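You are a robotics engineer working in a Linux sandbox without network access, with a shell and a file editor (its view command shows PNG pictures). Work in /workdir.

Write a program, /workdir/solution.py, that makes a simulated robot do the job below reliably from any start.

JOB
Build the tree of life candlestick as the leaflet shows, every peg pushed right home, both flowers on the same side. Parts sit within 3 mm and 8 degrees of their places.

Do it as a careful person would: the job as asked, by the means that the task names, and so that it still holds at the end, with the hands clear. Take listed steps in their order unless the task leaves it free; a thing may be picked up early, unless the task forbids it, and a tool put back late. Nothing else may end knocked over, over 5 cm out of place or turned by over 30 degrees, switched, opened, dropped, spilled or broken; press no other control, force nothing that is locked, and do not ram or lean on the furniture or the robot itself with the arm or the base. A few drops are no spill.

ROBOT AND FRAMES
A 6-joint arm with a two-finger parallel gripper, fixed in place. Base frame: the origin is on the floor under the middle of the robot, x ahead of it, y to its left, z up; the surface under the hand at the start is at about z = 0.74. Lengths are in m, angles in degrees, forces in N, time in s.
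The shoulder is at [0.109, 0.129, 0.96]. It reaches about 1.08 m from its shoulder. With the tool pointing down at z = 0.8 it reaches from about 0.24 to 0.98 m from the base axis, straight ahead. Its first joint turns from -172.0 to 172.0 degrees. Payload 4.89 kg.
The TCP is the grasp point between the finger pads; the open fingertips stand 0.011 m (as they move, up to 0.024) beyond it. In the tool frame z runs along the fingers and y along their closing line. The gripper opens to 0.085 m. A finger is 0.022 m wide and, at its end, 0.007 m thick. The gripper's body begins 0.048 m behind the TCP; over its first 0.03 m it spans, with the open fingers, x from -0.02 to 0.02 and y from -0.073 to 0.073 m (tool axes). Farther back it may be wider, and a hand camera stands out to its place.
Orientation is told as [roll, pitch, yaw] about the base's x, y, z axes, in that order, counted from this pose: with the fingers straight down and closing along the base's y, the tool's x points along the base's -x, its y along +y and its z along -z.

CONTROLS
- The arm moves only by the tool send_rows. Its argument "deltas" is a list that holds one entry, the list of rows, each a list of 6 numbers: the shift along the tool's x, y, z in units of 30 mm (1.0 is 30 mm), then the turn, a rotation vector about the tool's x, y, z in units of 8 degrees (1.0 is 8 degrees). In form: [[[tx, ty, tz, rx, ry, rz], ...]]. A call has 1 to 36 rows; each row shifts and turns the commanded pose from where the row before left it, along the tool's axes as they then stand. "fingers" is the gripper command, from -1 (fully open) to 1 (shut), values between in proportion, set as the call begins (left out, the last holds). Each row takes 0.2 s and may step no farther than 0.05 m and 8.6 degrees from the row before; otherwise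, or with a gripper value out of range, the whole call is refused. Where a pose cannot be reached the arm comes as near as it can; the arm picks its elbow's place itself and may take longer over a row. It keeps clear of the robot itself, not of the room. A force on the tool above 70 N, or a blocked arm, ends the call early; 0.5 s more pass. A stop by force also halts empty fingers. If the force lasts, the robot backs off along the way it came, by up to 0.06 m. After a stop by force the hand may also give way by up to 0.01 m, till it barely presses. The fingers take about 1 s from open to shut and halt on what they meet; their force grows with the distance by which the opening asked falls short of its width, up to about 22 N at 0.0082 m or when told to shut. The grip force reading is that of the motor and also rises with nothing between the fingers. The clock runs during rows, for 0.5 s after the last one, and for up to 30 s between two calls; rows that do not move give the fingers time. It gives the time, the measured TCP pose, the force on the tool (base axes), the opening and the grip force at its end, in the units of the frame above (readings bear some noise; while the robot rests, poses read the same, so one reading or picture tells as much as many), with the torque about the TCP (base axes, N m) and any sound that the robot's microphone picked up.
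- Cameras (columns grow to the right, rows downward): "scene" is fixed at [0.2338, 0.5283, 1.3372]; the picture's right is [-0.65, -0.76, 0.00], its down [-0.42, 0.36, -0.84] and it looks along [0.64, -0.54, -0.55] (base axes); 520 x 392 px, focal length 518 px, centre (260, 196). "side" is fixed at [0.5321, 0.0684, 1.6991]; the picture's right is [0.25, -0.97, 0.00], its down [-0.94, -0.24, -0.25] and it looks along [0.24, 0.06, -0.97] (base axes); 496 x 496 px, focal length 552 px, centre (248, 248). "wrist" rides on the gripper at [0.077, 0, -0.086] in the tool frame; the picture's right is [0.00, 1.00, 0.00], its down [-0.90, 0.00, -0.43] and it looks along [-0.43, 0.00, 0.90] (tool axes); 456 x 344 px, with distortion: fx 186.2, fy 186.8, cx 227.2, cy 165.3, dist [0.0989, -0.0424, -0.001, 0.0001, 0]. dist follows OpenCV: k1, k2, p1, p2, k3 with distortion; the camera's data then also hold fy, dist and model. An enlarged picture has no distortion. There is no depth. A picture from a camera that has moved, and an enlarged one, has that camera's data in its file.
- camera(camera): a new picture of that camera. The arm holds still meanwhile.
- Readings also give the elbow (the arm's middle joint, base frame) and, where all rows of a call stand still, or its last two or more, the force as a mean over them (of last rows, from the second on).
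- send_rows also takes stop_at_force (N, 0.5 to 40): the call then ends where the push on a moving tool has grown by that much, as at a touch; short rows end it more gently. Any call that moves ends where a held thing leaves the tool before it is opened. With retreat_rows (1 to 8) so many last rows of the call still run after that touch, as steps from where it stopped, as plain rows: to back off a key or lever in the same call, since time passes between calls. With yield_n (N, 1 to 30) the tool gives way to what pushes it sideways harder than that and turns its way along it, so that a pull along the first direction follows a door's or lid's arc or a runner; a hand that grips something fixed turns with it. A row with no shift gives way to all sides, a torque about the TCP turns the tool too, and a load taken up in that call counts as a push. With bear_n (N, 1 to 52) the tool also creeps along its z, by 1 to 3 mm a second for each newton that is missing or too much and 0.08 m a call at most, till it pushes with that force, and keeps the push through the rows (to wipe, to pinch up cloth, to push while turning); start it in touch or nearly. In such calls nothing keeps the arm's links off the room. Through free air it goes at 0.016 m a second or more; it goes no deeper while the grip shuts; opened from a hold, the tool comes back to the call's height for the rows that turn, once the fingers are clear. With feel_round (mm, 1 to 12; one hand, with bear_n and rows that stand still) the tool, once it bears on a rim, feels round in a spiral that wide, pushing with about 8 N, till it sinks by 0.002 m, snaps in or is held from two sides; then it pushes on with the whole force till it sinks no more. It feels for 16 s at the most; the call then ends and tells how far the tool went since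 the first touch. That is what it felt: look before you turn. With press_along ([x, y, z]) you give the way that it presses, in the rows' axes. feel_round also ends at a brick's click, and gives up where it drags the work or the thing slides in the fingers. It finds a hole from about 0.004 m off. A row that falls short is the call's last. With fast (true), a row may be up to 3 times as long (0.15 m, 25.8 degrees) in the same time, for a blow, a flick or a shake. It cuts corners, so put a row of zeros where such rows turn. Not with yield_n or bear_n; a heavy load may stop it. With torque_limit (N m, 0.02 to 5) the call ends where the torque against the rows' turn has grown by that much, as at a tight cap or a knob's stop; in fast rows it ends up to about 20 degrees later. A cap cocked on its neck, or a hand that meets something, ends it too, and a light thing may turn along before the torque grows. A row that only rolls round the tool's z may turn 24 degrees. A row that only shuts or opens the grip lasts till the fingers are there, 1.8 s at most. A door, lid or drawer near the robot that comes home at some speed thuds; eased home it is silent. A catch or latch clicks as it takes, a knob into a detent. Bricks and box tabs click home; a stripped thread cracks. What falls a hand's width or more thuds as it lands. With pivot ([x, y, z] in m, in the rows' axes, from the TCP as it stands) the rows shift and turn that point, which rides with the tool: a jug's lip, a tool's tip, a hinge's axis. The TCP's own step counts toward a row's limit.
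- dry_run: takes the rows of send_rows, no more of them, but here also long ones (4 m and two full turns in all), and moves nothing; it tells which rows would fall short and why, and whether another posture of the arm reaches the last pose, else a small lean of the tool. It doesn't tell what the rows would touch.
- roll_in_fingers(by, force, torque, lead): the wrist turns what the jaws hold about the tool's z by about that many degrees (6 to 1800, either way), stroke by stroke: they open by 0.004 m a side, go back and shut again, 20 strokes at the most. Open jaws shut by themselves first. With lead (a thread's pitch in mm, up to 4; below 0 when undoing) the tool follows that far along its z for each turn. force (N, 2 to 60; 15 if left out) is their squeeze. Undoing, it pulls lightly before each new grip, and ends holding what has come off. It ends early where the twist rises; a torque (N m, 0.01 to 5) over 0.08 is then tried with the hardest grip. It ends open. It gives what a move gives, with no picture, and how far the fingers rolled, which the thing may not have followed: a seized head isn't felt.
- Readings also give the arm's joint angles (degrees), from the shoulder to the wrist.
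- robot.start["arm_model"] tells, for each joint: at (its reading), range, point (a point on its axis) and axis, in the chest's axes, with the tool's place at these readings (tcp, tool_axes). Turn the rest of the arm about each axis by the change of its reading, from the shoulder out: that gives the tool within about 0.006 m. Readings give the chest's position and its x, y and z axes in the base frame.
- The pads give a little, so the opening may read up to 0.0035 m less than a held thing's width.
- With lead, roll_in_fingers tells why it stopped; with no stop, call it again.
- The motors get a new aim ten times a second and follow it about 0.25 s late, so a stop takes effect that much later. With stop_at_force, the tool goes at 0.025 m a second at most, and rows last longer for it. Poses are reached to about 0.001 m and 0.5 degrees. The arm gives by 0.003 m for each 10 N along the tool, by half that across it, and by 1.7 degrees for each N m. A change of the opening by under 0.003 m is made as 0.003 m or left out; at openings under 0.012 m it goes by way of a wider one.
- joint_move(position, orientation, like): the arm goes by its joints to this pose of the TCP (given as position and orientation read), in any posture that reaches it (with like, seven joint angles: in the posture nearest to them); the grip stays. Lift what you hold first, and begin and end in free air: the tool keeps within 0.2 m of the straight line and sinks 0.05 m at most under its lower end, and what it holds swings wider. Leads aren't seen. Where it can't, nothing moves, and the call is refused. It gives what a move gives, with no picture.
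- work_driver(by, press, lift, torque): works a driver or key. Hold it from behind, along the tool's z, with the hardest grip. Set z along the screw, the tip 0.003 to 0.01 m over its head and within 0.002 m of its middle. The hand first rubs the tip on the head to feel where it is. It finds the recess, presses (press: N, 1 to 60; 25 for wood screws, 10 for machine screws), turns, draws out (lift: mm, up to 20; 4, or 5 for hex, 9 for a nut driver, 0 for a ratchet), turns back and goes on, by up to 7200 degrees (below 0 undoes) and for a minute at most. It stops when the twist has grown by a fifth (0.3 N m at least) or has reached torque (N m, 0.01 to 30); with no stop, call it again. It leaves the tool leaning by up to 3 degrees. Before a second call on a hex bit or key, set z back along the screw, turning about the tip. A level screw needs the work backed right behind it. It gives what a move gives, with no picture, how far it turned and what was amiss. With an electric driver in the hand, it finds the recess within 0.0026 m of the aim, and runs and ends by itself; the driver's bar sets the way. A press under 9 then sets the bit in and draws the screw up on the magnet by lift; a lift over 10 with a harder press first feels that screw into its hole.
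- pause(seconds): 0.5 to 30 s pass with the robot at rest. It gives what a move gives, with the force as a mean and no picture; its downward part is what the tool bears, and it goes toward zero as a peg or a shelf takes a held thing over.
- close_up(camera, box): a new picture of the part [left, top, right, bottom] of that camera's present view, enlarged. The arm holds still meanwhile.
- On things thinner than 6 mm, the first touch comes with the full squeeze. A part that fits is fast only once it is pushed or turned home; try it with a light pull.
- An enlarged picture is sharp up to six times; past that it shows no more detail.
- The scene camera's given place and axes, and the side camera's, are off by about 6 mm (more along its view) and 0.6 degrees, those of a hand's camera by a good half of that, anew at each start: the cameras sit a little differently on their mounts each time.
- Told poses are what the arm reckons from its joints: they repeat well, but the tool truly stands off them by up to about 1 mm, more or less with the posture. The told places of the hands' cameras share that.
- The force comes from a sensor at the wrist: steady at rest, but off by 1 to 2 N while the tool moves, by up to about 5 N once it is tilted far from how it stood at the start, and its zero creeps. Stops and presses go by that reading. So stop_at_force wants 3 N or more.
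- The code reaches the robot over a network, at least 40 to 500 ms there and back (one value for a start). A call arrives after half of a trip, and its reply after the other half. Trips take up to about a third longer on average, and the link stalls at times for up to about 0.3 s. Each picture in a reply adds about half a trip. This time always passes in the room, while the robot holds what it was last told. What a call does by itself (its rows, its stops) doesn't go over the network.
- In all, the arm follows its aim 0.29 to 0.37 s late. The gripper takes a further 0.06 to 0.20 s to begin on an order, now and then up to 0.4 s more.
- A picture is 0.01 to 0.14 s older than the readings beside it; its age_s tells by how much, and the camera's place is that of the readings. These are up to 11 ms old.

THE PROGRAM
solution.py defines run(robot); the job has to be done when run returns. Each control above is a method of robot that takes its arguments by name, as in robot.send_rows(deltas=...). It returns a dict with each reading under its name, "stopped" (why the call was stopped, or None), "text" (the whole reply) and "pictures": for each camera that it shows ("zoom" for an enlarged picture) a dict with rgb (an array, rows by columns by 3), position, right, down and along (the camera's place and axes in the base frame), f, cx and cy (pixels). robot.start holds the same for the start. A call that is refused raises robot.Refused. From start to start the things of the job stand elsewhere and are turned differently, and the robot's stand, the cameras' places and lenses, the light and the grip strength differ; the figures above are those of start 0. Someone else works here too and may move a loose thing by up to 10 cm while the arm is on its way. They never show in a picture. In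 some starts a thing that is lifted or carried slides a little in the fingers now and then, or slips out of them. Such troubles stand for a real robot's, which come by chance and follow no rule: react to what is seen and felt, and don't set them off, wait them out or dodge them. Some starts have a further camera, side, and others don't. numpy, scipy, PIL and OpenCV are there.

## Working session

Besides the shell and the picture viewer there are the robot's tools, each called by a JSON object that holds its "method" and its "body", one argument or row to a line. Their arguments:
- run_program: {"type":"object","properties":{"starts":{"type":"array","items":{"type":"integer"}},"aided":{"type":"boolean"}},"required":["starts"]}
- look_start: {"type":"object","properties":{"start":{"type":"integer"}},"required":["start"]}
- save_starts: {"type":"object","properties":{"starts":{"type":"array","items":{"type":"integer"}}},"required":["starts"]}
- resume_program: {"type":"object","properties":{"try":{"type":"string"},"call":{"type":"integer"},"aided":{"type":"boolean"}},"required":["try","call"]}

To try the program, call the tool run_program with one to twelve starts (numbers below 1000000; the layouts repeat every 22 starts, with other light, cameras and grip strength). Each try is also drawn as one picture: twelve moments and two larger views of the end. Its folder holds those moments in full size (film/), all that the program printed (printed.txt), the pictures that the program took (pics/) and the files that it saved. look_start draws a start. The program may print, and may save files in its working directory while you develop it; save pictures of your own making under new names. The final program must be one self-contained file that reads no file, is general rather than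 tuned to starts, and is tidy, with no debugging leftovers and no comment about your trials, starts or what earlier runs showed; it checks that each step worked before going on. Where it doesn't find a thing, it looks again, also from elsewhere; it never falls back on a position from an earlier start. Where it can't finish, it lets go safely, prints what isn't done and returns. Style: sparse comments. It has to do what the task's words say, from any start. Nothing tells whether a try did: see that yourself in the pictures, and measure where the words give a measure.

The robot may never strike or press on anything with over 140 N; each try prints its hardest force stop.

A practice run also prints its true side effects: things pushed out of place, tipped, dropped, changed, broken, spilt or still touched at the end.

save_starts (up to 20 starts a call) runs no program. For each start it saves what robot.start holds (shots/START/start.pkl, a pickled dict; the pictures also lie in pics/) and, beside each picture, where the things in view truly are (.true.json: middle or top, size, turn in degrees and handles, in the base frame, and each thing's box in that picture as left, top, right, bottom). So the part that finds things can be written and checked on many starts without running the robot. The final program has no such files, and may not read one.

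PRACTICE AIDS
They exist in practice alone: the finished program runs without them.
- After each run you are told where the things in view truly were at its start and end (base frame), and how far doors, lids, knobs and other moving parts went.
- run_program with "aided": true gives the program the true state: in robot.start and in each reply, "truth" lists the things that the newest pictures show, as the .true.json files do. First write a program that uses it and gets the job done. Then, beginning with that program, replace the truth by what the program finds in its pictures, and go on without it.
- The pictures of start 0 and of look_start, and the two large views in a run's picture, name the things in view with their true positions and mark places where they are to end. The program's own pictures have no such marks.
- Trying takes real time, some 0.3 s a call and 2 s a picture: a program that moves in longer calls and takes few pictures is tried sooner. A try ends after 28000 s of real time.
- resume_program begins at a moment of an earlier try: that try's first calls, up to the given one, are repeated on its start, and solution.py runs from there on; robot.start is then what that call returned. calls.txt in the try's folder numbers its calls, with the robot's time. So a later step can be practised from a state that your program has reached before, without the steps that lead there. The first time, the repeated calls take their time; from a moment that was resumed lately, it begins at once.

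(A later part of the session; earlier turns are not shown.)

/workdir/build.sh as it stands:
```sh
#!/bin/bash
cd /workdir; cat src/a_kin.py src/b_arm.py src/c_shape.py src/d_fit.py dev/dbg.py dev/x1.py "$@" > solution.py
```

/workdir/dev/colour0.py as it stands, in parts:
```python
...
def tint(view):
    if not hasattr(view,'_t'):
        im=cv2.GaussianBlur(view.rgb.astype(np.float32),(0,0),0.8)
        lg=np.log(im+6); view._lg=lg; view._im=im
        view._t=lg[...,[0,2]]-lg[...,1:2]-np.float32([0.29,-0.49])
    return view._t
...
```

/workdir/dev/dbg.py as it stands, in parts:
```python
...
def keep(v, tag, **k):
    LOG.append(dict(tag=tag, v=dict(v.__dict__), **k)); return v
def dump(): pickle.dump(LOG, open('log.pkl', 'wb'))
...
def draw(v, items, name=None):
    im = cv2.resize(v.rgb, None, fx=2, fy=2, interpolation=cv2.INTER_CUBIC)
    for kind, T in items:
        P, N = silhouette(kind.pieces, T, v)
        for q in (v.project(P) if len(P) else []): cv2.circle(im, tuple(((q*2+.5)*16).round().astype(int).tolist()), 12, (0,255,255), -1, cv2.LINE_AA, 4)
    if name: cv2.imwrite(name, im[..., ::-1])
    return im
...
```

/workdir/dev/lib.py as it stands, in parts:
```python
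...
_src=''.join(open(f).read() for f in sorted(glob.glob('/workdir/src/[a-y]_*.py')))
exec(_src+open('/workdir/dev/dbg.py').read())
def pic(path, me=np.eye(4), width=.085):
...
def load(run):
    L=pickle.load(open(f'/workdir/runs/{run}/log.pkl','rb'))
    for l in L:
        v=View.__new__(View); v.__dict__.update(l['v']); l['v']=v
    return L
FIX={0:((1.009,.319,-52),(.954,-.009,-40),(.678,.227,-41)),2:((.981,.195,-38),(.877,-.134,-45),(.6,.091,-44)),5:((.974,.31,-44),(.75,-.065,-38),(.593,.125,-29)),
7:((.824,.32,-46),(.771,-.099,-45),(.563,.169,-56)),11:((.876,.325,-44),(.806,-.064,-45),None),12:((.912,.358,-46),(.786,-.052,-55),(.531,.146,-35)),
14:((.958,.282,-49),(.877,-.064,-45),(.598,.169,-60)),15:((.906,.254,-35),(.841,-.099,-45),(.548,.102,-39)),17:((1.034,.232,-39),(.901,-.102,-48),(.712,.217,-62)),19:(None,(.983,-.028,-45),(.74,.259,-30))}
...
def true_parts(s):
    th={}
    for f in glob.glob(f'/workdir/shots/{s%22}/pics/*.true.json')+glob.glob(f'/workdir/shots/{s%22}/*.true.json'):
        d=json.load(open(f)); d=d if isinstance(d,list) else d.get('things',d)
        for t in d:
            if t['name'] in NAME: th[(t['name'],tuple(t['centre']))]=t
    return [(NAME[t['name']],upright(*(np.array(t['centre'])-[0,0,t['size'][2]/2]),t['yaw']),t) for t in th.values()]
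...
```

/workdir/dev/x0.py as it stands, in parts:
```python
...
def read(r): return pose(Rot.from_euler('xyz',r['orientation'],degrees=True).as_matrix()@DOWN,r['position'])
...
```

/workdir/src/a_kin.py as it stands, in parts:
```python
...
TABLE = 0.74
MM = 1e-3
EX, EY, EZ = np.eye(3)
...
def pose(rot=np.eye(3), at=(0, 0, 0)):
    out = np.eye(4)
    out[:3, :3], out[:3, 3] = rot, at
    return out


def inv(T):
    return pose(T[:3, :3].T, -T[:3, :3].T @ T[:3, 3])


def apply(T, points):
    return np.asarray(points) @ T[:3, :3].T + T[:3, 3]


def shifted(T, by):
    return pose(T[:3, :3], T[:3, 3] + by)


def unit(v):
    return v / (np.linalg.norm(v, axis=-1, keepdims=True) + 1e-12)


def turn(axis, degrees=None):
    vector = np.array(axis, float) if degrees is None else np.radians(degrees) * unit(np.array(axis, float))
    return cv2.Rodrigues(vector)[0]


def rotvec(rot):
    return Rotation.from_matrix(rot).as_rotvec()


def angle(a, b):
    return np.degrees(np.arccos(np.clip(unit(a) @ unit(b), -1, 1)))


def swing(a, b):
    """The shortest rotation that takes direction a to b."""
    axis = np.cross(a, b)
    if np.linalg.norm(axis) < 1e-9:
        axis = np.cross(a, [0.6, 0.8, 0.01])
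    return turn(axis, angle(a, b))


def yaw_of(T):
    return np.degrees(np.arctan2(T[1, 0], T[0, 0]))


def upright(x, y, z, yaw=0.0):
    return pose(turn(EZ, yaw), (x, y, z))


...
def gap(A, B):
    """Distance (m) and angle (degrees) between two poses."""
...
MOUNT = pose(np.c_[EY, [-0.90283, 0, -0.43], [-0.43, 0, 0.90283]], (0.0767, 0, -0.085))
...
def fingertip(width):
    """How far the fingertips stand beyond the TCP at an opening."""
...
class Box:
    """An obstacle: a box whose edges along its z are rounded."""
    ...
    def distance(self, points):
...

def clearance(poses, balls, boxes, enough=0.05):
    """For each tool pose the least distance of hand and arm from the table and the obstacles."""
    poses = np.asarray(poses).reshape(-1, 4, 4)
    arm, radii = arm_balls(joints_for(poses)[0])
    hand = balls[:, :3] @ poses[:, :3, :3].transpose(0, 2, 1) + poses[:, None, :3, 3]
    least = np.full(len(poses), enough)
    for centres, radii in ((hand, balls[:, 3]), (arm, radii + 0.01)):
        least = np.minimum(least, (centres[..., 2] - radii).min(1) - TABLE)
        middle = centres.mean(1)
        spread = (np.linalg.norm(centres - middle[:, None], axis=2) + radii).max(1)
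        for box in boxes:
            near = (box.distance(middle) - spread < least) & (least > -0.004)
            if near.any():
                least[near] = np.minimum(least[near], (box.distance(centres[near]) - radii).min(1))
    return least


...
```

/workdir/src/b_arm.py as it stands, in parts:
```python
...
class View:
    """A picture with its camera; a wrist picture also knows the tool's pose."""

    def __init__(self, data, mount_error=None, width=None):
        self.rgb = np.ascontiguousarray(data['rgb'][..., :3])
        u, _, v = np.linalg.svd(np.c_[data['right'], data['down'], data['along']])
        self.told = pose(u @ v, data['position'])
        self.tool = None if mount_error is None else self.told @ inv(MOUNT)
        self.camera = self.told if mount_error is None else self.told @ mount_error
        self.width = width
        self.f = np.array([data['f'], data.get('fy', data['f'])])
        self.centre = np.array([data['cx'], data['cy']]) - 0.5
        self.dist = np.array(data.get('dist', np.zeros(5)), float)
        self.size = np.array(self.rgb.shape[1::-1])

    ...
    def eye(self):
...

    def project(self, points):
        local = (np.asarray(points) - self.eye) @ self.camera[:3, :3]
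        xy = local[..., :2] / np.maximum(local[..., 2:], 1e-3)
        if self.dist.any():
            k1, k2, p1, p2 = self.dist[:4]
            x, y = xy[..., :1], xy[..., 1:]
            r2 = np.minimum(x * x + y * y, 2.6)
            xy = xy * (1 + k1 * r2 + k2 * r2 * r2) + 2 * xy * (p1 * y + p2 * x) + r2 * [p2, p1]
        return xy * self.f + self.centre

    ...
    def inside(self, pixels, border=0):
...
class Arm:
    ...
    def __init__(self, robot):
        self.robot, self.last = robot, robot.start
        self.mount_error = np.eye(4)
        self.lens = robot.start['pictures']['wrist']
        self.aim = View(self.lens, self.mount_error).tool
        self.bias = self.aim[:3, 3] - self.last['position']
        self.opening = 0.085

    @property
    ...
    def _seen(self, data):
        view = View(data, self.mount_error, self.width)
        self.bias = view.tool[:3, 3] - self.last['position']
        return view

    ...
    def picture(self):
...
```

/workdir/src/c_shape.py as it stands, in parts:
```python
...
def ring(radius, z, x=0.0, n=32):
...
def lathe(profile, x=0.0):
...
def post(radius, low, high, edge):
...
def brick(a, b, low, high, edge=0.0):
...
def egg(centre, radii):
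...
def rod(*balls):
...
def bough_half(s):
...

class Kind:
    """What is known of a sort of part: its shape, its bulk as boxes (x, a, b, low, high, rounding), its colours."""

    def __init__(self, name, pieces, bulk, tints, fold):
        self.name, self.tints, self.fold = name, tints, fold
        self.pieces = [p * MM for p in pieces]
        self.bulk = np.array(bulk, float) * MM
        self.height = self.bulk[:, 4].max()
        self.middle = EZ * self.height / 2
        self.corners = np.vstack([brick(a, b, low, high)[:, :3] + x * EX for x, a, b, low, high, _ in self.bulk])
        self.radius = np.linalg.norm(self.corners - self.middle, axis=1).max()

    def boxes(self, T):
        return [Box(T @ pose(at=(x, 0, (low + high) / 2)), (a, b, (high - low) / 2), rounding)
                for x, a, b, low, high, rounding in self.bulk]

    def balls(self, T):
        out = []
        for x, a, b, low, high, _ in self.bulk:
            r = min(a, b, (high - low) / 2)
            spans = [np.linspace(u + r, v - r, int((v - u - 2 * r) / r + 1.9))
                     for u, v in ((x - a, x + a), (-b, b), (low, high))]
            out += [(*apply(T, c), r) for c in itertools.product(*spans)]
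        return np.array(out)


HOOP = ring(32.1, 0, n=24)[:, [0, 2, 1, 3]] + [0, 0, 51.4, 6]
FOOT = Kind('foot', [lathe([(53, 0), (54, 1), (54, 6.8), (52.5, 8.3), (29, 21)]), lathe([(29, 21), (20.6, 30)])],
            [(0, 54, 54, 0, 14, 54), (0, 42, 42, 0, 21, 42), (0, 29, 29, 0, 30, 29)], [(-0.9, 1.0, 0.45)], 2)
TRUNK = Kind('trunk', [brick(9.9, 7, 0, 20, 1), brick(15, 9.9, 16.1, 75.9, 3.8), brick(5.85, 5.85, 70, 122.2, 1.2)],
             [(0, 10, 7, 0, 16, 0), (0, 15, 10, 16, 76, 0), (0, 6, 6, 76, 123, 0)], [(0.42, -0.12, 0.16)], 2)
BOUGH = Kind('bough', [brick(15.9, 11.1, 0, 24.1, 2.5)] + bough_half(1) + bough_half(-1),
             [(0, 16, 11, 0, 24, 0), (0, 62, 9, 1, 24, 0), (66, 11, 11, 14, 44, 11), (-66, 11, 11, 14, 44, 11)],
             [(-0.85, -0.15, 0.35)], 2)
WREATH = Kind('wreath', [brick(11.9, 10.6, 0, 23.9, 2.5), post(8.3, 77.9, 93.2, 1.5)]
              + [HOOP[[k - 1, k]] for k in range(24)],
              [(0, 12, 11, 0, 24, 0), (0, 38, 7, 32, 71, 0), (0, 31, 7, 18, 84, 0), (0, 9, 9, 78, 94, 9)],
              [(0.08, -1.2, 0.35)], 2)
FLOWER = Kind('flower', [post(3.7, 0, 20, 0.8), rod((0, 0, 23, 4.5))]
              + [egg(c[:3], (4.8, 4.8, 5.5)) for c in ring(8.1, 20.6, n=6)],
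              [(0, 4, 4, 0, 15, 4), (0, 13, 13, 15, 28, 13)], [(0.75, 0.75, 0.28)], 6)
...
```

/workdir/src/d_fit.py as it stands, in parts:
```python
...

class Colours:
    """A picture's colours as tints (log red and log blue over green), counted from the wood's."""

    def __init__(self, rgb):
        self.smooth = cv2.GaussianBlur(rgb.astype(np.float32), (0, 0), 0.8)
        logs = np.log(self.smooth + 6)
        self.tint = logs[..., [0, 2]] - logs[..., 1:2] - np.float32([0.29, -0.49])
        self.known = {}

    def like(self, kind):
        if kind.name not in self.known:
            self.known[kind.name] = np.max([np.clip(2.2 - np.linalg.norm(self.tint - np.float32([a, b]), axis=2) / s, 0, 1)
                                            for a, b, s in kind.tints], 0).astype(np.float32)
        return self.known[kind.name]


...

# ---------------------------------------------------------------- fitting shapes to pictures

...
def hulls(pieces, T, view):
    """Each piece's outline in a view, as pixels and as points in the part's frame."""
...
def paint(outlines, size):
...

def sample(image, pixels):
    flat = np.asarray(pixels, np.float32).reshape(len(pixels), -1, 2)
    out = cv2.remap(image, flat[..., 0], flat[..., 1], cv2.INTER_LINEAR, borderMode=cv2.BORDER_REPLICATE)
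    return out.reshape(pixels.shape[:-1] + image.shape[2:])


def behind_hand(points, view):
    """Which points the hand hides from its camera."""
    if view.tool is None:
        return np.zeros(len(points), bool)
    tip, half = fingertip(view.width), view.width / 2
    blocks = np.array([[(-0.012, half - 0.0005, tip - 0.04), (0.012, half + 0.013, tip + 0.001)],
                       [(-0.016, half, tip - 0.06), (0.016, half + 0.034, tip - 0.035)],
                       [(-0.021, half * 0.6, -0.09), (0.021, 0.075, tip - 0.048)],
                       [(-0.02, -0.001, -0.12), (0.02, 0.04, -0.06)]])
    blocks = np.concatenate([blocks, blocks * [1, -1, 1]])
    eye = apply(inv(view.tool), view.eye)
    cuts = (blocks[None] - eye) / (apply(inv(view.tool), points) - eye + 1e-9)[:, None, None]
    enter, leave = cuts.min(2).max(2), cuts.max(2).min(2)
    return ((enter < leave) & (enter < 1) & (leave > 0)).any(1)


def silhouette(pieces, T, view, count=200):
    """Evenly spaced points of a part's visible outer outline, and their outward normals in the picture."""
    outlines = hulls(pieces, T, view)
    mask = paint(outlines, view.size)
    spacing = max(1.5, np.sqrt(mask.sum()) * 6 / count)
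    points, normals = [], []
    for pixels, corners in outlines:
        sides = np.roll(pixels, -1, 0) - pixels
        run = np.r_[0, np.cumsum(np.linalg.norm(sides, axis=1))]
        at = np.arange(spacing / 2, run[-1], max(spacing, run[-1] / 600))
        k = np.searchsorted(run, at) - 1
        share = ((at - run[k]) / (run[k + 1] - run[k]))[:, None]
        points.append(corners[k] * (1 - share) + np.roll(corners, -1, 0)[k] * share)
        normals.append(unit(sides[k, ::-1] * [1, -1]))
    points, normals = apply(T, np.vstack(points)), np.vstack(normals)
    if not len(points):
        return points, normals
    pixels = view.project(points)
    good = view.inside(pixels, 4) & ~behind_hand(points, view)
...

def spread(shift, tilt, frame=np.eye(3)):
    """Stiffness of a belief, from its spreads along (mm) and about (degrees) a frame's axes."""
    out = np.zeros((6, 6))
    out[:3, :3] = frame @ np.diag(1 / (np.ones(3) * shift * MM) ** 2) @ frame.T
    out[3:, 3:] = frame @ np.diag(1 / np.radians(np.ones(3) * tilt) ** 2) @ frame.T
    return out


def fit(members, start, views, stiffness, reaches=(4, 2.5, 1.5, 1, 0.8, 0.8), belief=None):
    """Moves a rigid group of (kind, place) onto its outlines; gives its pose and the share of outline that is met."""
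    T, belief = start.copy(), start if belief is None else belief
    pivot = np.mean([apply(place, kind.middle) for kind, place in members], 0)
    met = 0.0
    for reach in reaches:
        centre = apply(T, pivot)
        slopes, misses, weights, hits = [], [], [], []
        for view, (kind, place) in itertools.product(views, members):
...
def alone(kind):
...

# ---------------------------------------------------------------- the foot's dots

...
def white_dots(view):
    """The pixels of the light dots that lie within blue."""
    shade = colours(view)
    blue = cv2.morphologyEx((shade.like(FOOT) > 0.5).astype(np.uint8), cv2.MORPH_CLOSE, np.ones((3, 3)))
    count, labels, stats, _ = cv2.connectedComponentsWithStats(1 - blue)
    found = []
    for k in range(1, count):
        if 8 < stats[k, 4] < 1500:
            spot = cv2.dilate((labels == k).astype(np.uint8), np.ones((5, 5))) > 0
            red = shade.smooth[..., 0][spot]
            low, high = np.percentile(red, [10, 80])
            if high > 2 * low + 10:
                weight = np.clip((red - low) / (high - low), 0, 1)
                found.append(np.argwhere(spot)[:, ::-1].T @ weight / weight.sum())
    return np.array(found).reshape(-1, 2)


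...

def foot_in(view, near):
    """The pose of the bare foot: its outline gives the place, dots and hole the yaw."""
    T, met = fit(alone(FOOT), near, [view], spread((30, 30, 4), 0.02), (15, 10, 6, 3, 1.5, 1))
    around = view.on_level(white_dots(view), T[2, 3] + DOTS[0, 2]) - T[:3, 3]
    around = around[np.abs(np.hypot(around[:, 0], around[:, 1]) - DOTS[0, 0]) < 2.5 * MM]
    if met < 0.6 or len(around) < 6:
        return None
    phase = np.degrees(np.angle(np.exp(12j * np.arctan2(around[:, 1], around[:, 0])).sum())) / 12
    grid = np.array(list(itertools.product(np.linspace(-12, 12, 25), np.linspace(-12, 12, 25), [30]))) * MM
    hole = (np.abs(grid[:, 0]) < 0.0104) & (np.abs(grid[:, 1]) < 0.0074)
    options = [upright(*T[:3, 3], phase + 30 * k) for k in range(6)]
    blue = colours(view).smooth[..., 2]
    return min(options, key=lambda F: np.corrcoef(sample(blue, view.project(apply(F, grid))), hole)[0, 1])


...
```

View /workdir/view/a.png

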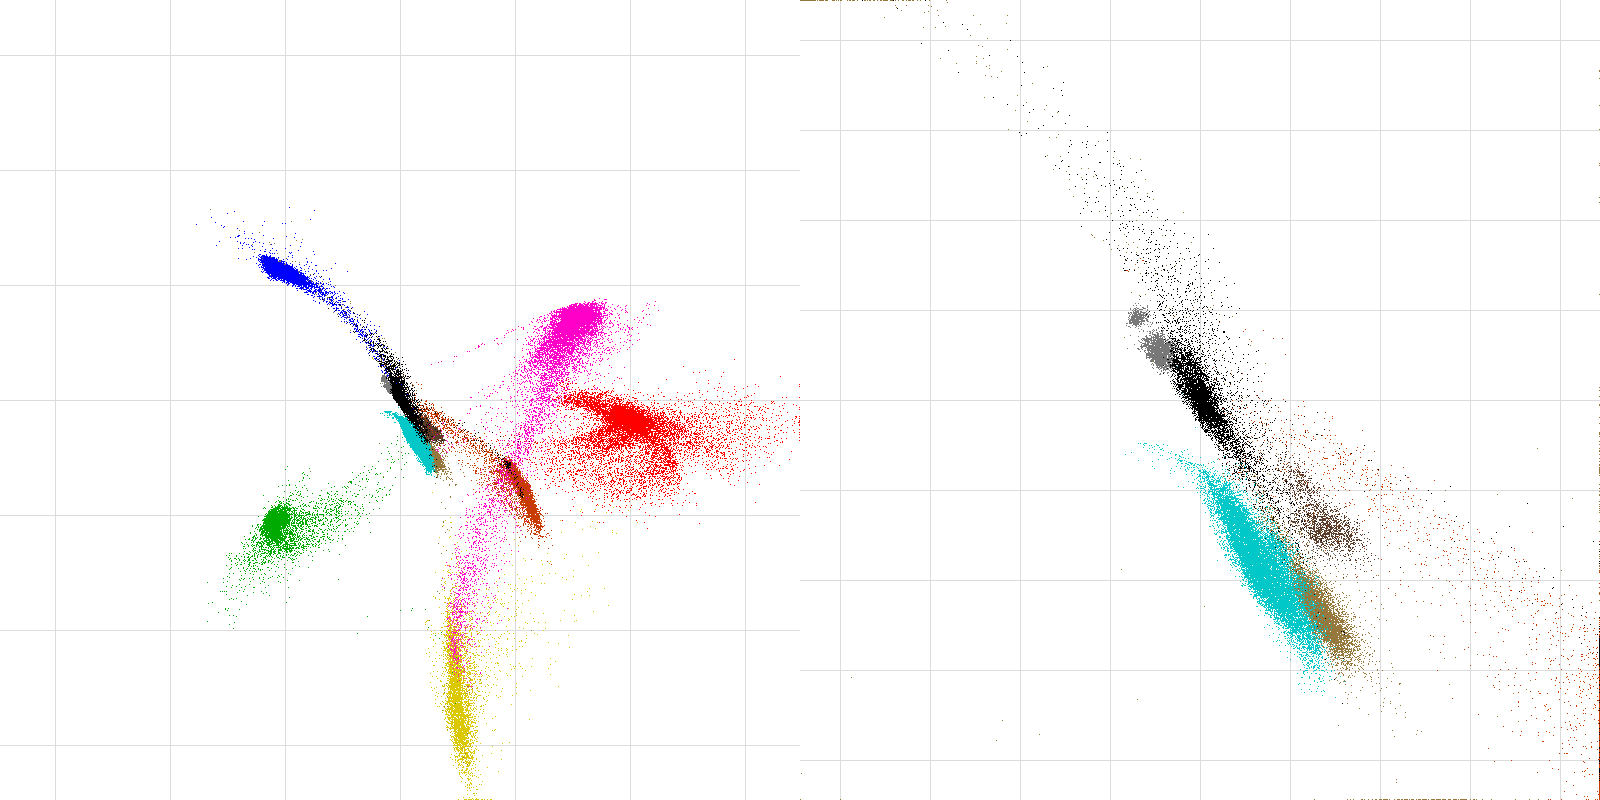

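```bash
cd /workdir && python3 - <<'EOF'
s=open('src/a_kin.py').read()
s=s.replace('''

def clearance(''','''
    def hides(self, points, eye):
        """Which points lie in or behind the box for an eye."""
        start = (eye - self.T[:3, 3]) @ self.T[:3, :3]
        way = (points - eye) @ self.T[:3, :3] + 1e-12
        half = self.half - np.array([0.1, 0.1, 0]) * self.rounding
        near, far = (-np.sign(way) * half - start) / way, (np.sign(way) * half - start) / way
        return (near.max(1) < np.minimum(far.min(1), 1)) & (far.min(1) > 0)


def clearance(''',1)
open('src/a_kin.py','w').write(s)

s=open('src/c_shape.py').read()
a=s.index("class Kind:")
s=s[:a]+'''class Kind:
    """What is known of a sort of part.

    bulk: boxes round it, as (x, half length, half width, low, high, rounding)
    tint: the two ends of its colours and their scatter
    fold: how often it looks the same in a turn about z, 0 if it is round
    rests: how it can lie, as turns about x and y
    grips: (x, z, closing line or None for any level one, width, cost)
    """

    def __init__(self, name, pieces, bulk, tint, fold, rests, grips=()):
        self.name, self.tint, self.fold, self.grips = name, tint, fold, grips
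        self.pieces = [p * MM for p in pieces]
        self.bulk = np.array(bulk, float) * MM
        self.rests = [turn(EX, a) @ turn(EY, b) for a, b in rests]
        self.middle = EZ * self.bulk[:, 4].max() / 2
        self.corners = np.vstack([brick(a, b, low, high)[:, :3] + x * EX for x, a, b, low, high, _ in self.bulk])
        self.radius = np.linalg.norm(self.corners - self.middle, axis=1).max()
        self.pale = tint[2] < 0.05
        dice, inner = np.random.default_rng(0), []
        for piece in self.pieces:
            centre = piece[:, :3].mean(0)
            size = (np.ptp(piece[:, :3], axis=0) + 2 * piece[0, 3]).prod() ** 0.5
            a, b = piece[dice.integers(len(piece), size=(2, int(size * 3e4) + 1))]
            points = a[:, :3] + dice.beta(0.4, 0.4, (len(a), 1)) * (b - a)[:, :3]
            points += a[:, 3:] * unit(dice.normal(size=points.shape))
            inner.append(points + 1.2 * MM * unit(centre - points))
        self.inner = dice.permutation(np.vstack(inner))[:120]

    def boxes(self, T):
        return [Box(T @ pose(at=(x, 0, (low + high) / 2)), (a, b, (high - low) / 2), rounding)
                for x, a, b, low, high, rounding in self.bulk]

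    def balls(self, T):
        out = []
        for x, a, b, low, high, _ in self.bulk:
            r = min(a, b, (high - low) / 2)
            spans = [np.linspace(u + r, v - r, int((v - u - 2 * r) / r + 1.9))
                     for u, v in ((x - a, x + a), (-b, b), (low, high))]
            out += [(*apply(T, c), r) for c in itertools.product(*spans)]
        return np.array(out)

    def lowest(self, T):
        points = np.vstack(self.pieces)
        return (apply(T, points[:, :3])[:, 2] - points[:, 3]).min()

    def lying(self, rot, x, y, level):
        """The pose in which it rests on a level with its middle over x, y."""
        at = [x, y, 0] - rot @ self.middle
        return pose(rot, (at[0], at[1], level - self.lowest(pose(rot))))


HOOP = ring(32.1, 0, n=24)[:, [0, 2, 1, 3]] + [0, 0, 51.4, 6]
FOOT = Kind('foot', [lathe([(53, 0), (54, 1), (54, 6.8), (52.5, 8.3), (29, 21)]), lathe([(29, 21), (20.6, 30)])],
            [(0, 54, 54, 0, 14, 54), (0, 42, 42, 0, 21, 42), (0, 29, 29, 0, 30, 29)],
            ((-0.4, 0.48), (-1.0, 1.0), 0.19), 0, [(0, 0)])
TRUNK = Kind('trunk', [brick(9.9, 7, 0, 20, 1), brick(15, 9.9, 16.1, 75.9, 3.8), brick(5.85, 5.85, 70, 122.2, 1.2)],
             [(0, 10, 7, 0, 16, 0), (0, 15, 10, 16, 76, 0), (0, 6, 6, 76, 123, 0)],
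             ((0.47, -0.28), (0.7, -0.65), 0.1), 2, [(0, 0), (90, 0), (0, 90)],
             [(0, 68, EY, 20, 0), (0, 68, EX, 30, 1), (0, 52, EY, 20, 0), (0, 52, EX, 30, 1),
              (0, 100, EY, 12, 3), (0, 100, EX, 12, 3)])
BOUGH = Kind('bough', [brick(15.9, 11.1, 0, 24.1, 2.5)] + bough_half(1) + bough_half(-1),
             [(0, 16, 11, 0, 24, 0), (0, 62, 8.5, 1, 24, 0), (66, 11, 11, 14, 44, 11), (-66, 11, 11, 14, 44, 11)],
             ((-0.42, -0.42), (-0.9, -1.0), 0.2), 2, [(0, 0), (90, 0), (180, 0)],
             [(0, 13, EY, 22, 0), (36, 13, EY, 16, 3), (-36, 13, EY, 16, 3), (66, 36, None, 22, 5), (-66, 36, None, 22, 5),
              (0, 12, EZ, 24, 6)])
WREATH = Kind('wreath', [brick(11.9, 11, 0, 23.9, 2.5), post(8.6, 77.9, 94, 1.5)]
              + [HOOP[[k - 1, k]] for k in range(24)],
              [(0, 12, 11, 0, 24, 0), (0, 38, 6, 34, 69, 0), (0, 30, 6, 19, 84, 0), (0, 8.5, 8.5, 78, 95, 8.5)],
              ((0.24, -0.85), (0.4, -2.4), 0.17), 2, [(0, 0), (90, 0)],
              [(0, 51.4, EX, 76, 0), (0, 86, EY, 17, 5), (0, 12, EY, 22, 4), (0, 10, EX, 24, 4)])
FLOWER = Kind('flower', [post(3.7, 0, 20, 0.8), rod((0, 0, 23, 4.5))]
              + [egg(c[:3], (4.8, 4.8, 5.5)) for c in ring(8.1, 20.6, n=6)],
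              [(0, 4, 4, 0, 15, 4), (0, 13, 13, 15, 28, 13)],
              ((0.64, 0.26), (1.2, 0.55), 0.13), 6, [(0, 0), (180, 0), (64, 0), (0, 64), (90, 0), (0, 90)],
              [(0, 21.5, None, 26, 0), (0, 18, None, 26, 2)])
SOCKET = Kind('socket', [post(4.9, 0, 12, 0.8), lathe([(7.6, 8.5), (12.9, 14), (12.9, 24.4), (11.7, 25.6)])],
              [(0, 5, 5, 0, 9, 5), (0, 13, 13, 9, 26, 13)],
              ((0.9, -0.1), (2.2, -0.12), 0.17), 0, [(0, 0), (180, 0), (90, 0), (55, 0)],
              [(0, 20, None, 26, 0), (0, 16.5, None, 26, 2)])
CANDLE = Kind('candle', [lathe([(6.5, 0), (6.5, 54.3), (1.6, 60.5)])], [(0, 6.5, 6.5, 0, 62, 6.5)],
              ((0.01, -0.1), (0.11, -0.27), 0.017), 0, [(0, 0), (90, 0)],
              [(0, 38, None, 13, 0), (0, 48, None, 13, 1)])
BIRD = Kind('bird', [post(4, 0, 10, 0.8), post(7, 8.1, 14.1, 1.2), egg((-0.2, 0, 19.1), (13.7, 7.3, 8.8)),
                     rod((-10, 0, 29.8, 5.9)), rod((-8, 0, 21.1, 5.5), (-10, 0, 27.8, 4.5)),
                     rod((9.2, 0, 21.7, 3.8), (18.9, 0, 28.5, 2.5))],
            [(0, 4, 4, 0, 8, 4), (0, 14, 8, 8, 28, 4), (2, 19, 6, 22, 36, 0)],
            ((-0.02, 0.04), (0.03, -0.05), 0.045), 1, [(0, 0), (80, 0), (-80, 0), (105, 0), (-105, 0)],
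            [(0, 20, EY, 16, 0), (2.5, 28, EX, 39, 5)])
'''
open('src/c_shape.py','w').write(s)

s=open('src/d_fit.py').read()
a=s.index("class Colours:"); b=s.index("# ---------------------------------------------------------------- fitting")
s=s[:a]+'''WOOD = np.float32([0.13, -0.23])


class Colours:
    """A picture's colours as tints (log red and log blue over green), counted from white."""
    white = np.zeros(2, np.float32)

    def __init__(self, rgb):
        self.smooth = cv2.GaussianBlur(rgb.astype(np.float32), (0, 0), 0.8)
        self.tint = tints(self.smooth) - self.white
        off = self.tint[::3, ::3].reshape(-1, 2) - WOOD
        off = off[np.linalg.norm(off, axis=1) < 0.05]
        if len(off) > 500:
            across = unit(WOOD[::-1] * np.float32([1, -1]))
            self.tint -= np.median(off @ across) * across
        self.known = {}

    def like(self, tint):
        """From 0 to 1, how near each pixel is to a range of tints."""
        if tint not in self.known:
            start, way = np.float32(tint[0]), np.float32(tint[1]) - np.float32(tint[0])
            off = self.tint - start
            off -= np.clip(off @ way / (way @ way), 0, 1)[..., None] * way
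            self.known[tint] = np.clip(2 - np.hypot(off[..., 0], off[..., 1]) / tint[2], 0, 1)
        return self.known[tint]


def tints(rgb):
    logs = np.log(rgb + 6)
    return logs[..., [0, 2]] - logs[..., 1:2]


def colours(view):
    if view.colours is None:
        view.colours = Colours(view.rgb)
    return view.colours


'''+s[b:]
a=s.index("def sample("); b=s.index("def spread(")
s=s[:a]+'''def sample(image, pixels):
    flat = np.asarray(pixels, np.float32).reshape(-1, 2)
    rows = np.vstack([flat, np.zeros((1024 - len(flat) % 1024, 2), np.float32)]).reshape(-1, 1024, 2)
    out = cv2.remap(image, rows, None, cv2.INTER_LINEAR, borderMode=cv2.BORDER_REPLICATE)
    return out.reshape(-1, *image.shape[2:])[:len(flat)].reshape(pixels.shape[:-1] + image.shape[2:])


def hand_boxes(view):
    """The hand as boxes, for what it hides from its camera."""
    tip, half = fingertip(view.width), view.width / 2
    blocks = np.array([[(-0.012, half - 0.0005, tip - 0.04), (0.012, half + 0.013, tip + 0.001)],
                       [(-0.016, half, tip - 0.06), (0.016, half + 0.034, tip - 0.035)],
                       [(-0.021, half * 0.6, -0.09), (0.021, 0.075, tip - 0.048)],
                       [(-0.02, -0.001, -0.12), (0.022, 0.04, -0.048)]])
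    return [Box(view.tool @ pose(at=(low + high) / 2 * [1, s, 1]), (high - low) / 2) for low, high in blocks for s in (1, -1)]


def hidden(points, view, boxes):
    return np.any([box.hides(points, view.eye) for box in hand_boxes(view) + boxes], axis=0)


def silhouette(pieces, T, view, boxes, count=200):
    """Evenly spaced points of a part's visible outer outline, and their outward normals in the picture."""
    outlines = hulls(pieces, T, view)
    mask = paint(outlines, view.size)
    spacing = max(1.5, np.sqrt(cv2.countNonZero(mask)) * 6 / count)
    points, normals = [], []
    for pixels, corners in outlines:
        sides = np.roll(pixels, -1, 0) - pixels
        run = np.r_[0, np.cumsum(np.linalg.norm(sides, axis=1))]
        at = np.arange(spacing / 2, run[-1], max(spacing, run[-1] / 600))
        k = np.searchsorted(run, at) - 1
        share = ((at - run[k]) / (run[k + 1] - run[k]))[:, None]
        points.append(corners[k] * (1 - share) + np.roll(corners, -1, 0)[k] * share)
        normals.append(unit(sides[k, ::-1] * [1, -1]))
    points, normals = apply(T, np.vstack(points)), np.vstack(normals)
    pixels = view.project(points)
    good = view.inside(pixels, 4)
    good &= (sample(mask, pixels + 1.7 * normals) == 0) & (sample(mask, pixels + 3.5 * normals) == 0)
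    points, normals = points[good], normals[good]
    good = ~hidden(points, view, boxes)
    return points[good], normals[good]


def edges(view, kind, pixels, normals, reach):
    """For each outline point, how far along its normal the part's edge lies, and how plain that edge is."""
    step = max(0.7, reach / 12)
    half = int(np.ceil(reach / step)) + 3
    t = np.arange(-half, half + 1) * step
    at = pixels[:, None] + t[:, None] * normals[:, None]
    like, rgb = sample(colours(view).like(kind.tint), at), sample(colours(view).smooth, at)

    def window(values, first):
        return (values[:, first:first + 2 * half - 5] + values[:, first + 1:first + 2 * half - 4]) / 2

    jump = window(np.log(rgb + 6), 1) - window(np.log(rgb + 6), 4)
    contrast = np.linalg.norm(jump - 0.6 * jump.mean(2, keepdims=True), axis=2)
    if kind.pale:
        plain = (0.4 + 0.6 * window(like, 0)) * (1.3 - 0.5 * window(like, 5)) * np.tanh(contrast / 0.09)
    else:
        plain = window(like, 0) * (1 - window(like, 5) + 0.6 * np.tanh(contrast / 0.25))
    best, rows = np.argmax(plain - 0.2 * (t[3:-3] / reach) ** 2, 1), np.arange(len(pixels))
    across = rgb[rows[:, None], best[:, None] + np.arange(7)]
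    span = across[:, 0] - across[:, -1]
    share = np.einsum('nkc,nc->nk', across - across[:, -1:], span) / ((span ** 2).sum(1)[:, None] + 1e-6)
    return t[best + 3] + (np.clip(share, 0, 1).sum(1) - 3.5) * step, plain[rows, best]


'''+s[b:]
a=s.index("def fit("); b=s.index("# ---------------------------------------------------------------- the foot's dots")
s=s[:a]+'''def fit(kind, start, views, stiffness, boxes=(), reaches=(3, 2, 1.3, 1, 0.8), belief=None):
    """Moves a part onto its outlines, past the boxes; gives its pose and the share of outline that is met."""
    T, belief = start.copy(), start if belief is None else belief
    met, blocking = 0.0, []
    for view in views:
        way = view.eye + np.linspace(0, 1, 30)[:, None] * (apply(T, kind.middle) - view.eye)
        blocking.append([box for box in boxes if box.distance(way).min() < kind.radius + 0.015]
                        + ([] if view.load is None or view.load[0] is kind and view.holds(start)
                           else view.load[0].boxes(view.tool @ view.load[1])))
    for reach in reaches:
        centre = apply(T, kind.middle)
        slopes, misses, weights, hits = [], [], [], []
        for view, near in zip(views, blocking):
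            points, normals = silhouette(kind.pieces, T, view, near)
            if len(points) < 8:
                continue
            pixels = view.project(points)
            slope = np.stack([((view.project(points + 1e-4 * e) - pixels) * normals).sum(1) for e in np.eye(3)], 1) / 1e-4
            scale = np.median(np.linalg.norm(slope, axis=1))
            offsets, plain = edges(view, kind, pixels, normals, max(reach * MM * scale, 1.5))
            noise = np.hypot(0.22 * MM, 0.35 / scale)
            slopes.append(np.c_[slope, np.cross(points - centre, slope)] / scale / noise)
            misses.append(offsets / scale / noise)
            weights.append(np.clip((plain - 0.2) / 0.4, 0, 1) * min(1, 30 / len(points)))
            hits.append((plain > 0.3) & (np.abs(offsets) < 0.6 * MM * scale + 0.5))
        if not slopes:
            return T, 0.0
        slopes, misses, weights = np.vstack(slopes), np.concatenate(misses), np.concatenate(weights)
        met = np.concatenate(hits).mean()
        drift = np.r_[centre - apply(belief, kind.middle), rotvec(T[:3, :3] @ belief[:3, :3].T)]
        move = np.zeros(6)
        for soft in (2.5, 1.5, 1.2):
            w = weights / (1 + ((misses - slopes @ move) / (soft * reach)) ** 2) ** 2
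            move = np.linalg.solve(slopes.T @ (slopes * w[:, None]) + stiffness, slopes.T @ (w * misses) - stiffness @ drift)
        T = pose(turn(move[3:]), centre + move[:3]) @ pose(at=-centre) @ T
    return T, met


'''+s[b:]
s=s.replace("shade.like(FOOT)","shade.like(FOOT.tint)").replace("fit(alone(FOOT), near, [view], spread((30, 30, 4), 0.02), (15, 10, 6, 3, 1.5, 1))","fit(FOOT, near, [view], spread((30, 30, 4), 0.02), boxes, (15, 10, 6, 3, 1.5, 1))").replace("def foot_in(view, near):","def foot_in(view, near, boxes):")
open('src/d_fit.py','w').write(s)

s=open('src/b_arm.py').read()
s=s.replace('''    """A picture with its camera; a wrist picture also knows the tool's pose."""

    def __init__(self, data, mount_error=None, width=None):''','''    """A wrist picture with the camera's and the tool's pose, the opening and what was held."""

    def __init__(self, data, mount_error=np.eye(4), width=0.085, load=None):''')
s=s.replace('''        self.tool = None if mount_error is None else self.told @ inv(MOUNT)
        self.camera = self.told if mount_error is None else self.told @ mount_error
        self.width = width
''','''        self.tool, self.camera = self.told @ inv(MOUNT), self.told @ mount_error
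        self.width, self.load = width, load
        self.colours = self.clear = None
''')
s=s.replace('''    def project(self, points):''','''    def holds(self, T):
        return self.load is not None and gap(self.tool @ self.load[1], T)[0] < 0.02

    def project(self, points):''')
s=s.replace("View(data, self.mount_error, self.width)","View(data, self.mount_error, self.width, self.load)").replace("        self.opening = 0.085\n","        self.opening, self.load = 0.085, None\n")
open('src/b_arm.py','w').write(s)
EOF
cat > src/e_find.py <<'EOF'


# ---------------------------------------------------------------- finding things

AREA = np.array([(0.25, -0.5), (1.2, 0.6)])
PAPER = ((0.0, 0.0), (0.04, -0.07), 0.035)
BARE = ((0.1, -0.17), (0.17, -0.32), 0.04)
ODD_COLOURS = [((-0.5, -0.05), (-1.6, 0.1), 0.15), ((0.25, 0.5), (0.5, 1.0), 0.13)]
HOLES = np.array([(-72, -26, 0), (-72, 26, 0), (-22, -26, 0), (-22, 26, 0), (26, 0, 0)]) * MM
CANDLE_HOLES = np.array([(72, -26, 0), (72, 26, 0)]) * MM
DRILLED_TOP, PEGGED_TOP = TABLE + 0.018, TABLE + 0.022
LEVELS = (TABLE, TABLE + 0.009, DRILLED_TOP, PEGGED_TOP)


def lattice(*spans):
    return np.stack(np.meshgrid(*spans, indexing='ij'), -1)


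def level_grid(step, z):
    return lattice(np.arange(*AREA[:, 0], step), np.arange(*AREA[:, 1], step), [z])[:, :, 0]


def read_off(views, points, layer):
    """A layer of each view at the points, and where the views see them past the hand."""
    values, seen = [], []
    for view in views:
        if view.clear is None:
            corners = np.array(list(itertools.product((-1, 1), repeat=3)))
            shapes = [np.c_[apply(box.T, corners * box.half), np.zeros(8)] for box in hand_boxes(view)]
            covered = paint(hulls(shapes, np.eye(4), view), view.size) | (view.rgb.max(2) == 0)
            view.clear = 1 - cv2.dilate(covered, np.ones((5, 5)))
        pixels = view.project(points)
        values.append(sample(layer(view), pixels))
        seen.append(view.inside(pixels, 1) & (sample(view.clear, pixels) > 0))
    return np.array(values), np.array(seen)


def likeness(views, points, tint):
    """The mean and the least likeness to a tint at the points, over the views that see them."""
    like, seen = read_off(views, points, lambda view: colours(view).like(tint))
    count = seen.sum(0)
    return (like * seen).sum(0) / np.maximum(count, 1), np.where(seen, like, 1).min(0) * (count >= min(2, len(views)))


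def balance_white(views):
    """Takes the light's colour from the table's wood."""
    points = lattice(np.arange(0.55, 0.85, 0.004), np.arange(-0.12, 0.22, 0.004), [TABLE])
    rgb, seen = read_off(views, points, lambda view: cv2.blur(view.rgb, (3, 3)).astype(np.float32))
    found = tints(rgb[seen])
    wood = np.median(found, 0)
    for radius in (0.12, 0.08, 0.05, 0.05):
        wood = np.median(found[np.linalg.norm(found - wood, axis=1) < radius], 0)
    Colours.white = wood - WOOD


def find_leaflet(views):
    """The frame at the middle of the leaflet's lower edge, y pointing behind it; None if there is no such edge."""
    step = 0.004
    grid = level_grid(step, TABLE)
    paper, wood = (likeness(views, grid, tint)[0].astype(np.float32) for tint in (PAPER, BARE))
    middle, best = np.array([*grid.mean((0, 1))[:2], TABLE]), (0.45, None)
    local = lattice(*[np.arange(-0.6, 0.6, step)] * 2, [0])[:, :, 0]
    for yaw in np.arange(-180, 0, 1.5):
        points = apply(upright(*middle, yaw), local)
        cells = (points[..., 1::-1] - AREA[0, ::-1]) / step
        white, bare = sample(paper, cells), sample(wood, cells)
        edge = np.roll(cv2.blur(white, (3, 105)), -2, 1) * np.roll(cv2.blur(bare, (3, 105)), 2, 1)
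        ends = np.roll(cv2.blur(white, (3, 3)), -2, 1)
        score = edge - 0.15 * (np.roll(ends, 56, 0) + np.roll(ends, -56, 0))
        k = np.unravel_index(score.argmax(), score.shape)
        if score[k] > best[0]:
            best = score[k], upright(*points[k], yaw)
    return best[1]


def leaflet_boxes(T):
    """The leaflet, the back of the table, and the neighbours' things on both sides."""
    slope = T @ pose(turn(EX, 59))
    return [Box(slope @ pose(at=(0, 0.155, -0.03)), (0.218, 0.158, 0.033)),
            Box(slope @ pose(at=(0, 0.17, -0.09)), (0.9, 0.17, 0.03)),
            Box(T @ pose(at=(0, 0.5, 0.3)), (1.2, 0.25, 0.5)),
            Box(T @ pose(at=(0.75, -0.2, 0)), (0.27, 0.4, 0.13))]


def find_drilled_block(views):
    """The drilled block's pose from its holes, x pointing to the candles."""
    step = 0.0012
    grid = level_grid(step, DRILLED_TOP)
    bright, seen = read_off(views, grid, lambda view: colours(view).smooth[..., 0])
    around = np.array([cv2.morphologyEx(b, cv2.MORPH_CLOSE, np.ones((13, 13))) for b in bright])
    dark = (np.clip(1 - bright / (around + 1), 0, 0.5) * seen).sum(0) / np.maximum(seen.sum(0), 1)
    wooden = cv2.blur(likeness(views, grid, ((0.05, -0.08), (0.17, -0.3), 0.05))[0], (17, 17))
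    _, _, stats, centres = cv2.connectedComponentsWithStats(((dark > 0.24) & (wooden > 0.55)).astype(np.uint8))
    round_ = (stats[:, 4] > 18) & (stats[:, 2:4].max(1) < 14) & (stats[:, 4] > 0.5 * stats[:, 2:4].max(1) ** 2)
    spots = (AREA[0] + step * centres[round_, ::-1]) @ [1, 1j]
    holes, best = HOLES[:, :2] @ [1, 1j], (3.6, None)
    for (a, b), (p, q) in itertools.product(itertools.permutations(spots[:60], 2), itertools.combinations(holes, 2)):
        if abs(abs(b - a) - abs(q - p)) < 0.003:
            apart = np.abs((a + (holes - p) * (b - a) / (q - p))[:, None] - spots)
            hit = apart.min(1) < 0.004
            if hit.sum() >= 3:
                own, found = holes[hit], spots[apart.argmin(1)[hit]]
                yaw = np.angle(np.vdot(own - own.mean(), found - found.mean()))
                at = found.mean() - own.mean() * np.exp(1j * yaw)
                T = upright(at.real, at.imag, DRILLED_TOP, np.degrees(yaw))
                candles = apply(T, CANDLE_HOLES)[:, None] + np.linspace(0.01, 0.04, 6)[:, None] * EZ
                score = hit.sum() + 1.5 * likeness(views, candles, CANDLE.tint)[0].mean()
                if score > best[0]:
                    best = score, T
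    return best[1]


def find_clutter(views, leaflet):
    """Boxes round the dish and the packet, told by their colours."""
    step = 0.004
    grid = level_grid(step, TABLE + 0.012)
    odd = np.max([likeness(views, grid, tint)[0] for tint in ODD_COLOURS], 0) > 0.45
    odd &= apply(inv(leaflet), grid)[..., 1] < 0
    count, labels = cv2.connectedComponents(cv2.dilate(odd.astype(np.uint8), np.ones((3, 3))))
    boxes = []
    for k in range(1, count):
        if (odd & (labels == k)).sum() > 25:
            (x, y), size, yaw = cv2.minAreaRect(grid[labels == k][:, :2].astype(np.float32))
            boxes.append(Box(upright(x, y, TABLE + 0.01, yaw), (size[0] / 2, size[1] / 2, 0.01)))
    return boxes


def candidates(kind, views, leaflet):
    """Places on the table where the views agree on the part's colour, the likeliest first."""
    step = 0.004
    heights = [h for h in (0.006, 0.013, 0.02, 0.028, 0.037, 0.048, 0.062) if h < 2 * kind.middle[2] + 0.012]
    grid = level_grid(step, TABLE)
    mass = sum(likeness(views, grid + h * EZ, kind.tint)[1] for h in heights).astype(np.float32)
    local = apply(inv(leaflet), grid)
    mass *= local[..., 1] < np.where(np.abs(local[..., 0]) < 0.22, -0.003, 0.06)
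    size = np.clip(kind.radius / 3, 0.005, 0.025) / step
    score = cv2.GaussianBlur(mass, (0, 0), size) - kind.pale * 1.5 * cv2.GaussianBlur(mass, (0, 0), 3 * size)
    peaks = (score >= cv2.dilate(score, np.ones((int(3 * size) | 1,) * 2))) & (score > 0.08)
    return grid[peaks][np.argsort(-score[peaks])]


def guesses(kind, near, views):
    """Resting poses near a place that put the part on its colour in all views, the likeliest first."""
    step = max(kind.radius / 30, 0.0012)
    n, reach = int(kind.radius / step) + 9, 8
    origin = np.array([near[0] - n * step, near[1] - n * step, TABLE])
    top = 0.024 + 2 * max(kind.middle[2], 0.013)
    mean, least = likeness(views, origin + step * lattice(*[np.arange(2 * n + 1)] * 2, np.arange(int(top / step) + 2)), kind.tint)
    volume = (mean + least) / 2
    shifts = lattice(*[np.arange(-reach, reach + 1)] * 2, [0]).reshape(-1, 3)
    found = []
    for rest in kind.rests:
        span = 360 if abs(rest[2, 2]) < 0.99 else 360 / kind.fold if kind.fold else 1
        options = []
        for yaw in np.arange(0, span, 12):
            T = kind.lying(turn(EZ, yaw) @ rest, near[0], near[1], TABLE)
            for level in LEVELS:
                cells = ((apply(T, kind.inner) + (level - TABLE) * EZ - origin) / step).round().astype(int)
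                strides = np.array(volume.strides) // volume.itemsize
                scores = volume.ravel().take((cells @ strides)[None] + (shifts @ strides)[:, None], mode='clip').mean(1)
                lift = (level - TABLE) * EZ
                options.append((scores.max() - 0.02 * (level > TABLE), shifted(T, step * shifts[scores.argmax()] + lift)))
        options.sort(key=lambda o: -o[0])
        chosen = options[:1]
        for score, T in options:
            if len(chosen) < 3 and all(gap(T, other)[1] > 50 or gap(T, other)[0] > 0.008 for _, other in chosen):
                chosen.append((score, T))
        found += chosen
    found.sort(key=lambda o: -o[0])
    return [T for score, T in found[:9] if score > max(0.3, found[0][0] - 0.17)]


def settled(kind, T):
    """The pose set straight, if the part stands on a known level; else None."""
    level = min(LEVELS, key=lambda z: abs(z - kind.lowest(T)))
    up = EZ * np.sign(T[2, 2])
    if angle(T[:3, 2], up) > 7 or abs(level - kind.lowest(T)) > 0.003:
        return None
    return kind.lying(swing(T[:3, 2], up) @ T[:3, :3], *apply(T, kind.middle)[:2], level)


STANDING, LYING = spread((8, 8, 0.4), (0.3, 0.3, 15)), spread((8, 8, 3), (8, 8, 15))


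def locate(kind, near, views, boxes, starts=()):
    """The pose near a place that fits the views best, and how well."""
    best = None, 0.0
    for T in list(starts) + guesses(kind, near, views):
        T, met = fit(kind, T, views, LYING, boxes, (4, 3, 2, 1.3, 1, 0.8))
        straight = settled(kind, T)
        if straight is not None:
            straight, other = fit(kind, straight, views, STANDING, boxes, (1.5, 1, 0.8))
            if other > met - 0.06:
                T, met = straight, other + 0.02
        met *= min(1, 0.5 + likeness(views, apply(T, kind.inner), kind.tint)[0].mean() / 1.3)
        if met > best[1]:
            best = T, met
        if met > 0.97:
            break
    return best


def find(kind, count, views, leaflet, boxes, taken=()):
    """The poses of up to so many parts of a kind, other than those taken."""
    found = []
    for near in candidates(kind, views, leaflet)[:count + 5]:
        known = list(taken) + [T for _, T in found]
        if any(np.linalg.norm((apply(T, kind.middle) - near)[:2]) < 0.018 for T in known):
            continue
        T, met = locate(kind, near, views, boxes)
        if met > 0.5 and all(np.linalg.norm(apply(T, kind.middle) - apply(K, kind.middle)) > 0.012 for K in known):
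            found.append((met, T))
        if sum(met > 0.8 for met, _ in found) >= count:
            break
    return [T for _, T in sorted(found, key=lambda f: -f[0])[:count]]
EOF
python3 - <<'EOF'
s=open('/workdir/dev/dbg.py').read()
s=s.replace("silhouette(kind.pieces, T, v)","silhouette(kind.pieces, T, v, [])").replace("v=dict(v.__dict__)","v=dict(v.__dict__,colours=None,clear=None,load=None if v.load is None else (v.load[0].name,v.load[1]))")
open('/workdir/dev/dbg.py','w').write(s)
s=open('/workdir/dev/lib.py').read()
s=s.replace("v.__dict__.update(l['v']); l['v']=v","v.__dict__.update(dict(load=None),**l['v']); v.colours=v.clear=None; l['v']=v\n        if v.load: v.load=(globals()[v.load[0].upper()],v.load[1])")
open('/workdir/dev/lib.py','w').write(s)
EOF
cat > dev/t_find.py <<'EOF'
exec(open('/workdir/dev/lib.py').read())
for s in map(int,sys.argv[1:]):
    L=load(f'014_start{s}'); V=[L[k]['v'] for k in (0,2,4)]; t=time.time()
    balance_white(V); lf=find_leaflet(V); t1=time.time(); db=find_drilled_block(V); cl=find_clutter(V,lf); t2=time.time()
    e=lambda T,x,off,dy: 'None' if T is None or x is None else f"{((inv(upright(x[0],x[1],T[2,3],x[2]+dy)@pose(at=off))@T)[:2,3]*1e3).round()} {(yaw_of(T)-x[2]-dy+180)%360-180:.1f}"
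    print(s,'leaflet',e(lf,FIX[s][0],(0,-.093,0),0),'block',e(db,FIX[s][1],(0,0,0),90),'clutter',[(b.T[:2,3].round(2).tolist(),(b.half[:2]*2e3).round().tolist()) for b in cl],f'{t1-t:.1f} {t2-t1:.1f}')
    f=candidates(FOOT,V,lf); F=[T for k,T,_ in true_parts(s) if k is FOOT][0]; print('   foot',((f[:2]-F[:3,3])*1e3).round().tolist())
EOF
python3 dev/t_find.py 0 2 5 7 11 12 14 15 17 19
```

```text
0 leaflet [-3.  2.] -0.5 block [-1.  1.] 0.1 clutter [([0.47, 0.26], [83.0, 66.0]), ([0.55, 0.34], [64.0, 52.0])] 0.7 0.6
   foot [[-9.0, -1.0, 0.0]]
2 leaflet [6. 4.] 0.5 block [4. 0.] -0.2 clutter [([0.44, 0.16], [83.0, 64.0]), ([0.52, 0.23], [56.0, 60.0])] 0.5 0.5
   foot [[3.0, 4.0, 0.0]]
5 leaflet [-0. -1.] 0.5 block [2. 2.] 0.5 clutter [([0.44, 0.22], [79.0, 64.0]), ([0.51, 0.29], [56.0, 60.0])] 0.6 0.6
   foot [[-4.0, -3.0, 0.0]]
7 leaflet [-4. -3.] -0.5 block [-0. -0.] 0.3 clutter [([0.34, 0.18], [81.0, 68.0]), ([0.41, 0.26], [60.0, 56.0])] 0.7 0.6
   foot [[-3.0, -4.0, 0.0]]
11 leaflet [ 1. -1.] 0.5 block [-0. -2.] -0.2 clutter [([0.37, 0.22], [82.0, 68.0]), ([0.45, 0.3], [64.0, 56.0])] 0.6 0.5
   foot [[-4.0, -3.0, 0.0]]
12 leaflet [-1. -1.] -0.5 block [-2.  1.] -0.5 clutter [([0.41, 0.26], [82.0, 67.0]), ([0.48, 0.33], [64.0, 52.0])] 0.6 0.6
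   foot [[-4.0, -1.0, 0.0]]
14 leaflet [-9. -2.] 1.0 block [-2.  5.] 0.2 clutter [([0.43, 0.23], [85.0, 68.0]), ([0.5, 0.3], [64.0, 60.0])] 0.6 0.6
   foot [[-11.0, 4.0, 0.0]]
15 leaflet [ 0. -5.] -1.0 block [-2. -2.] -0.1 clutter [([0.4, 0.19], [83.0, 66.0]), ([0.48, 0.26], [60.0, 56.0])] 0.6 0.6
   foot [[-1.0, 2.0, 0.0]]
17 leaflet [ 1. -4.] -1.5 block [-5.  2.] 0.6 clutter [([0.48, 0.19], [84.0, 65.0]), ([0.55, 0.26], [60.0, 56.0])] 0.6 0.5
   foot [[-9.0, -3.0, 0.0]]
19 leaflet None block [-2.  0.] 0.2 clutter [([0.55, 0.25], [82.0, 62.0]), ([0.62, 0.33], [60.0, 52.0])] 0.6 0.5
   foot [[-11.0, -4.0, 0.0]]
```

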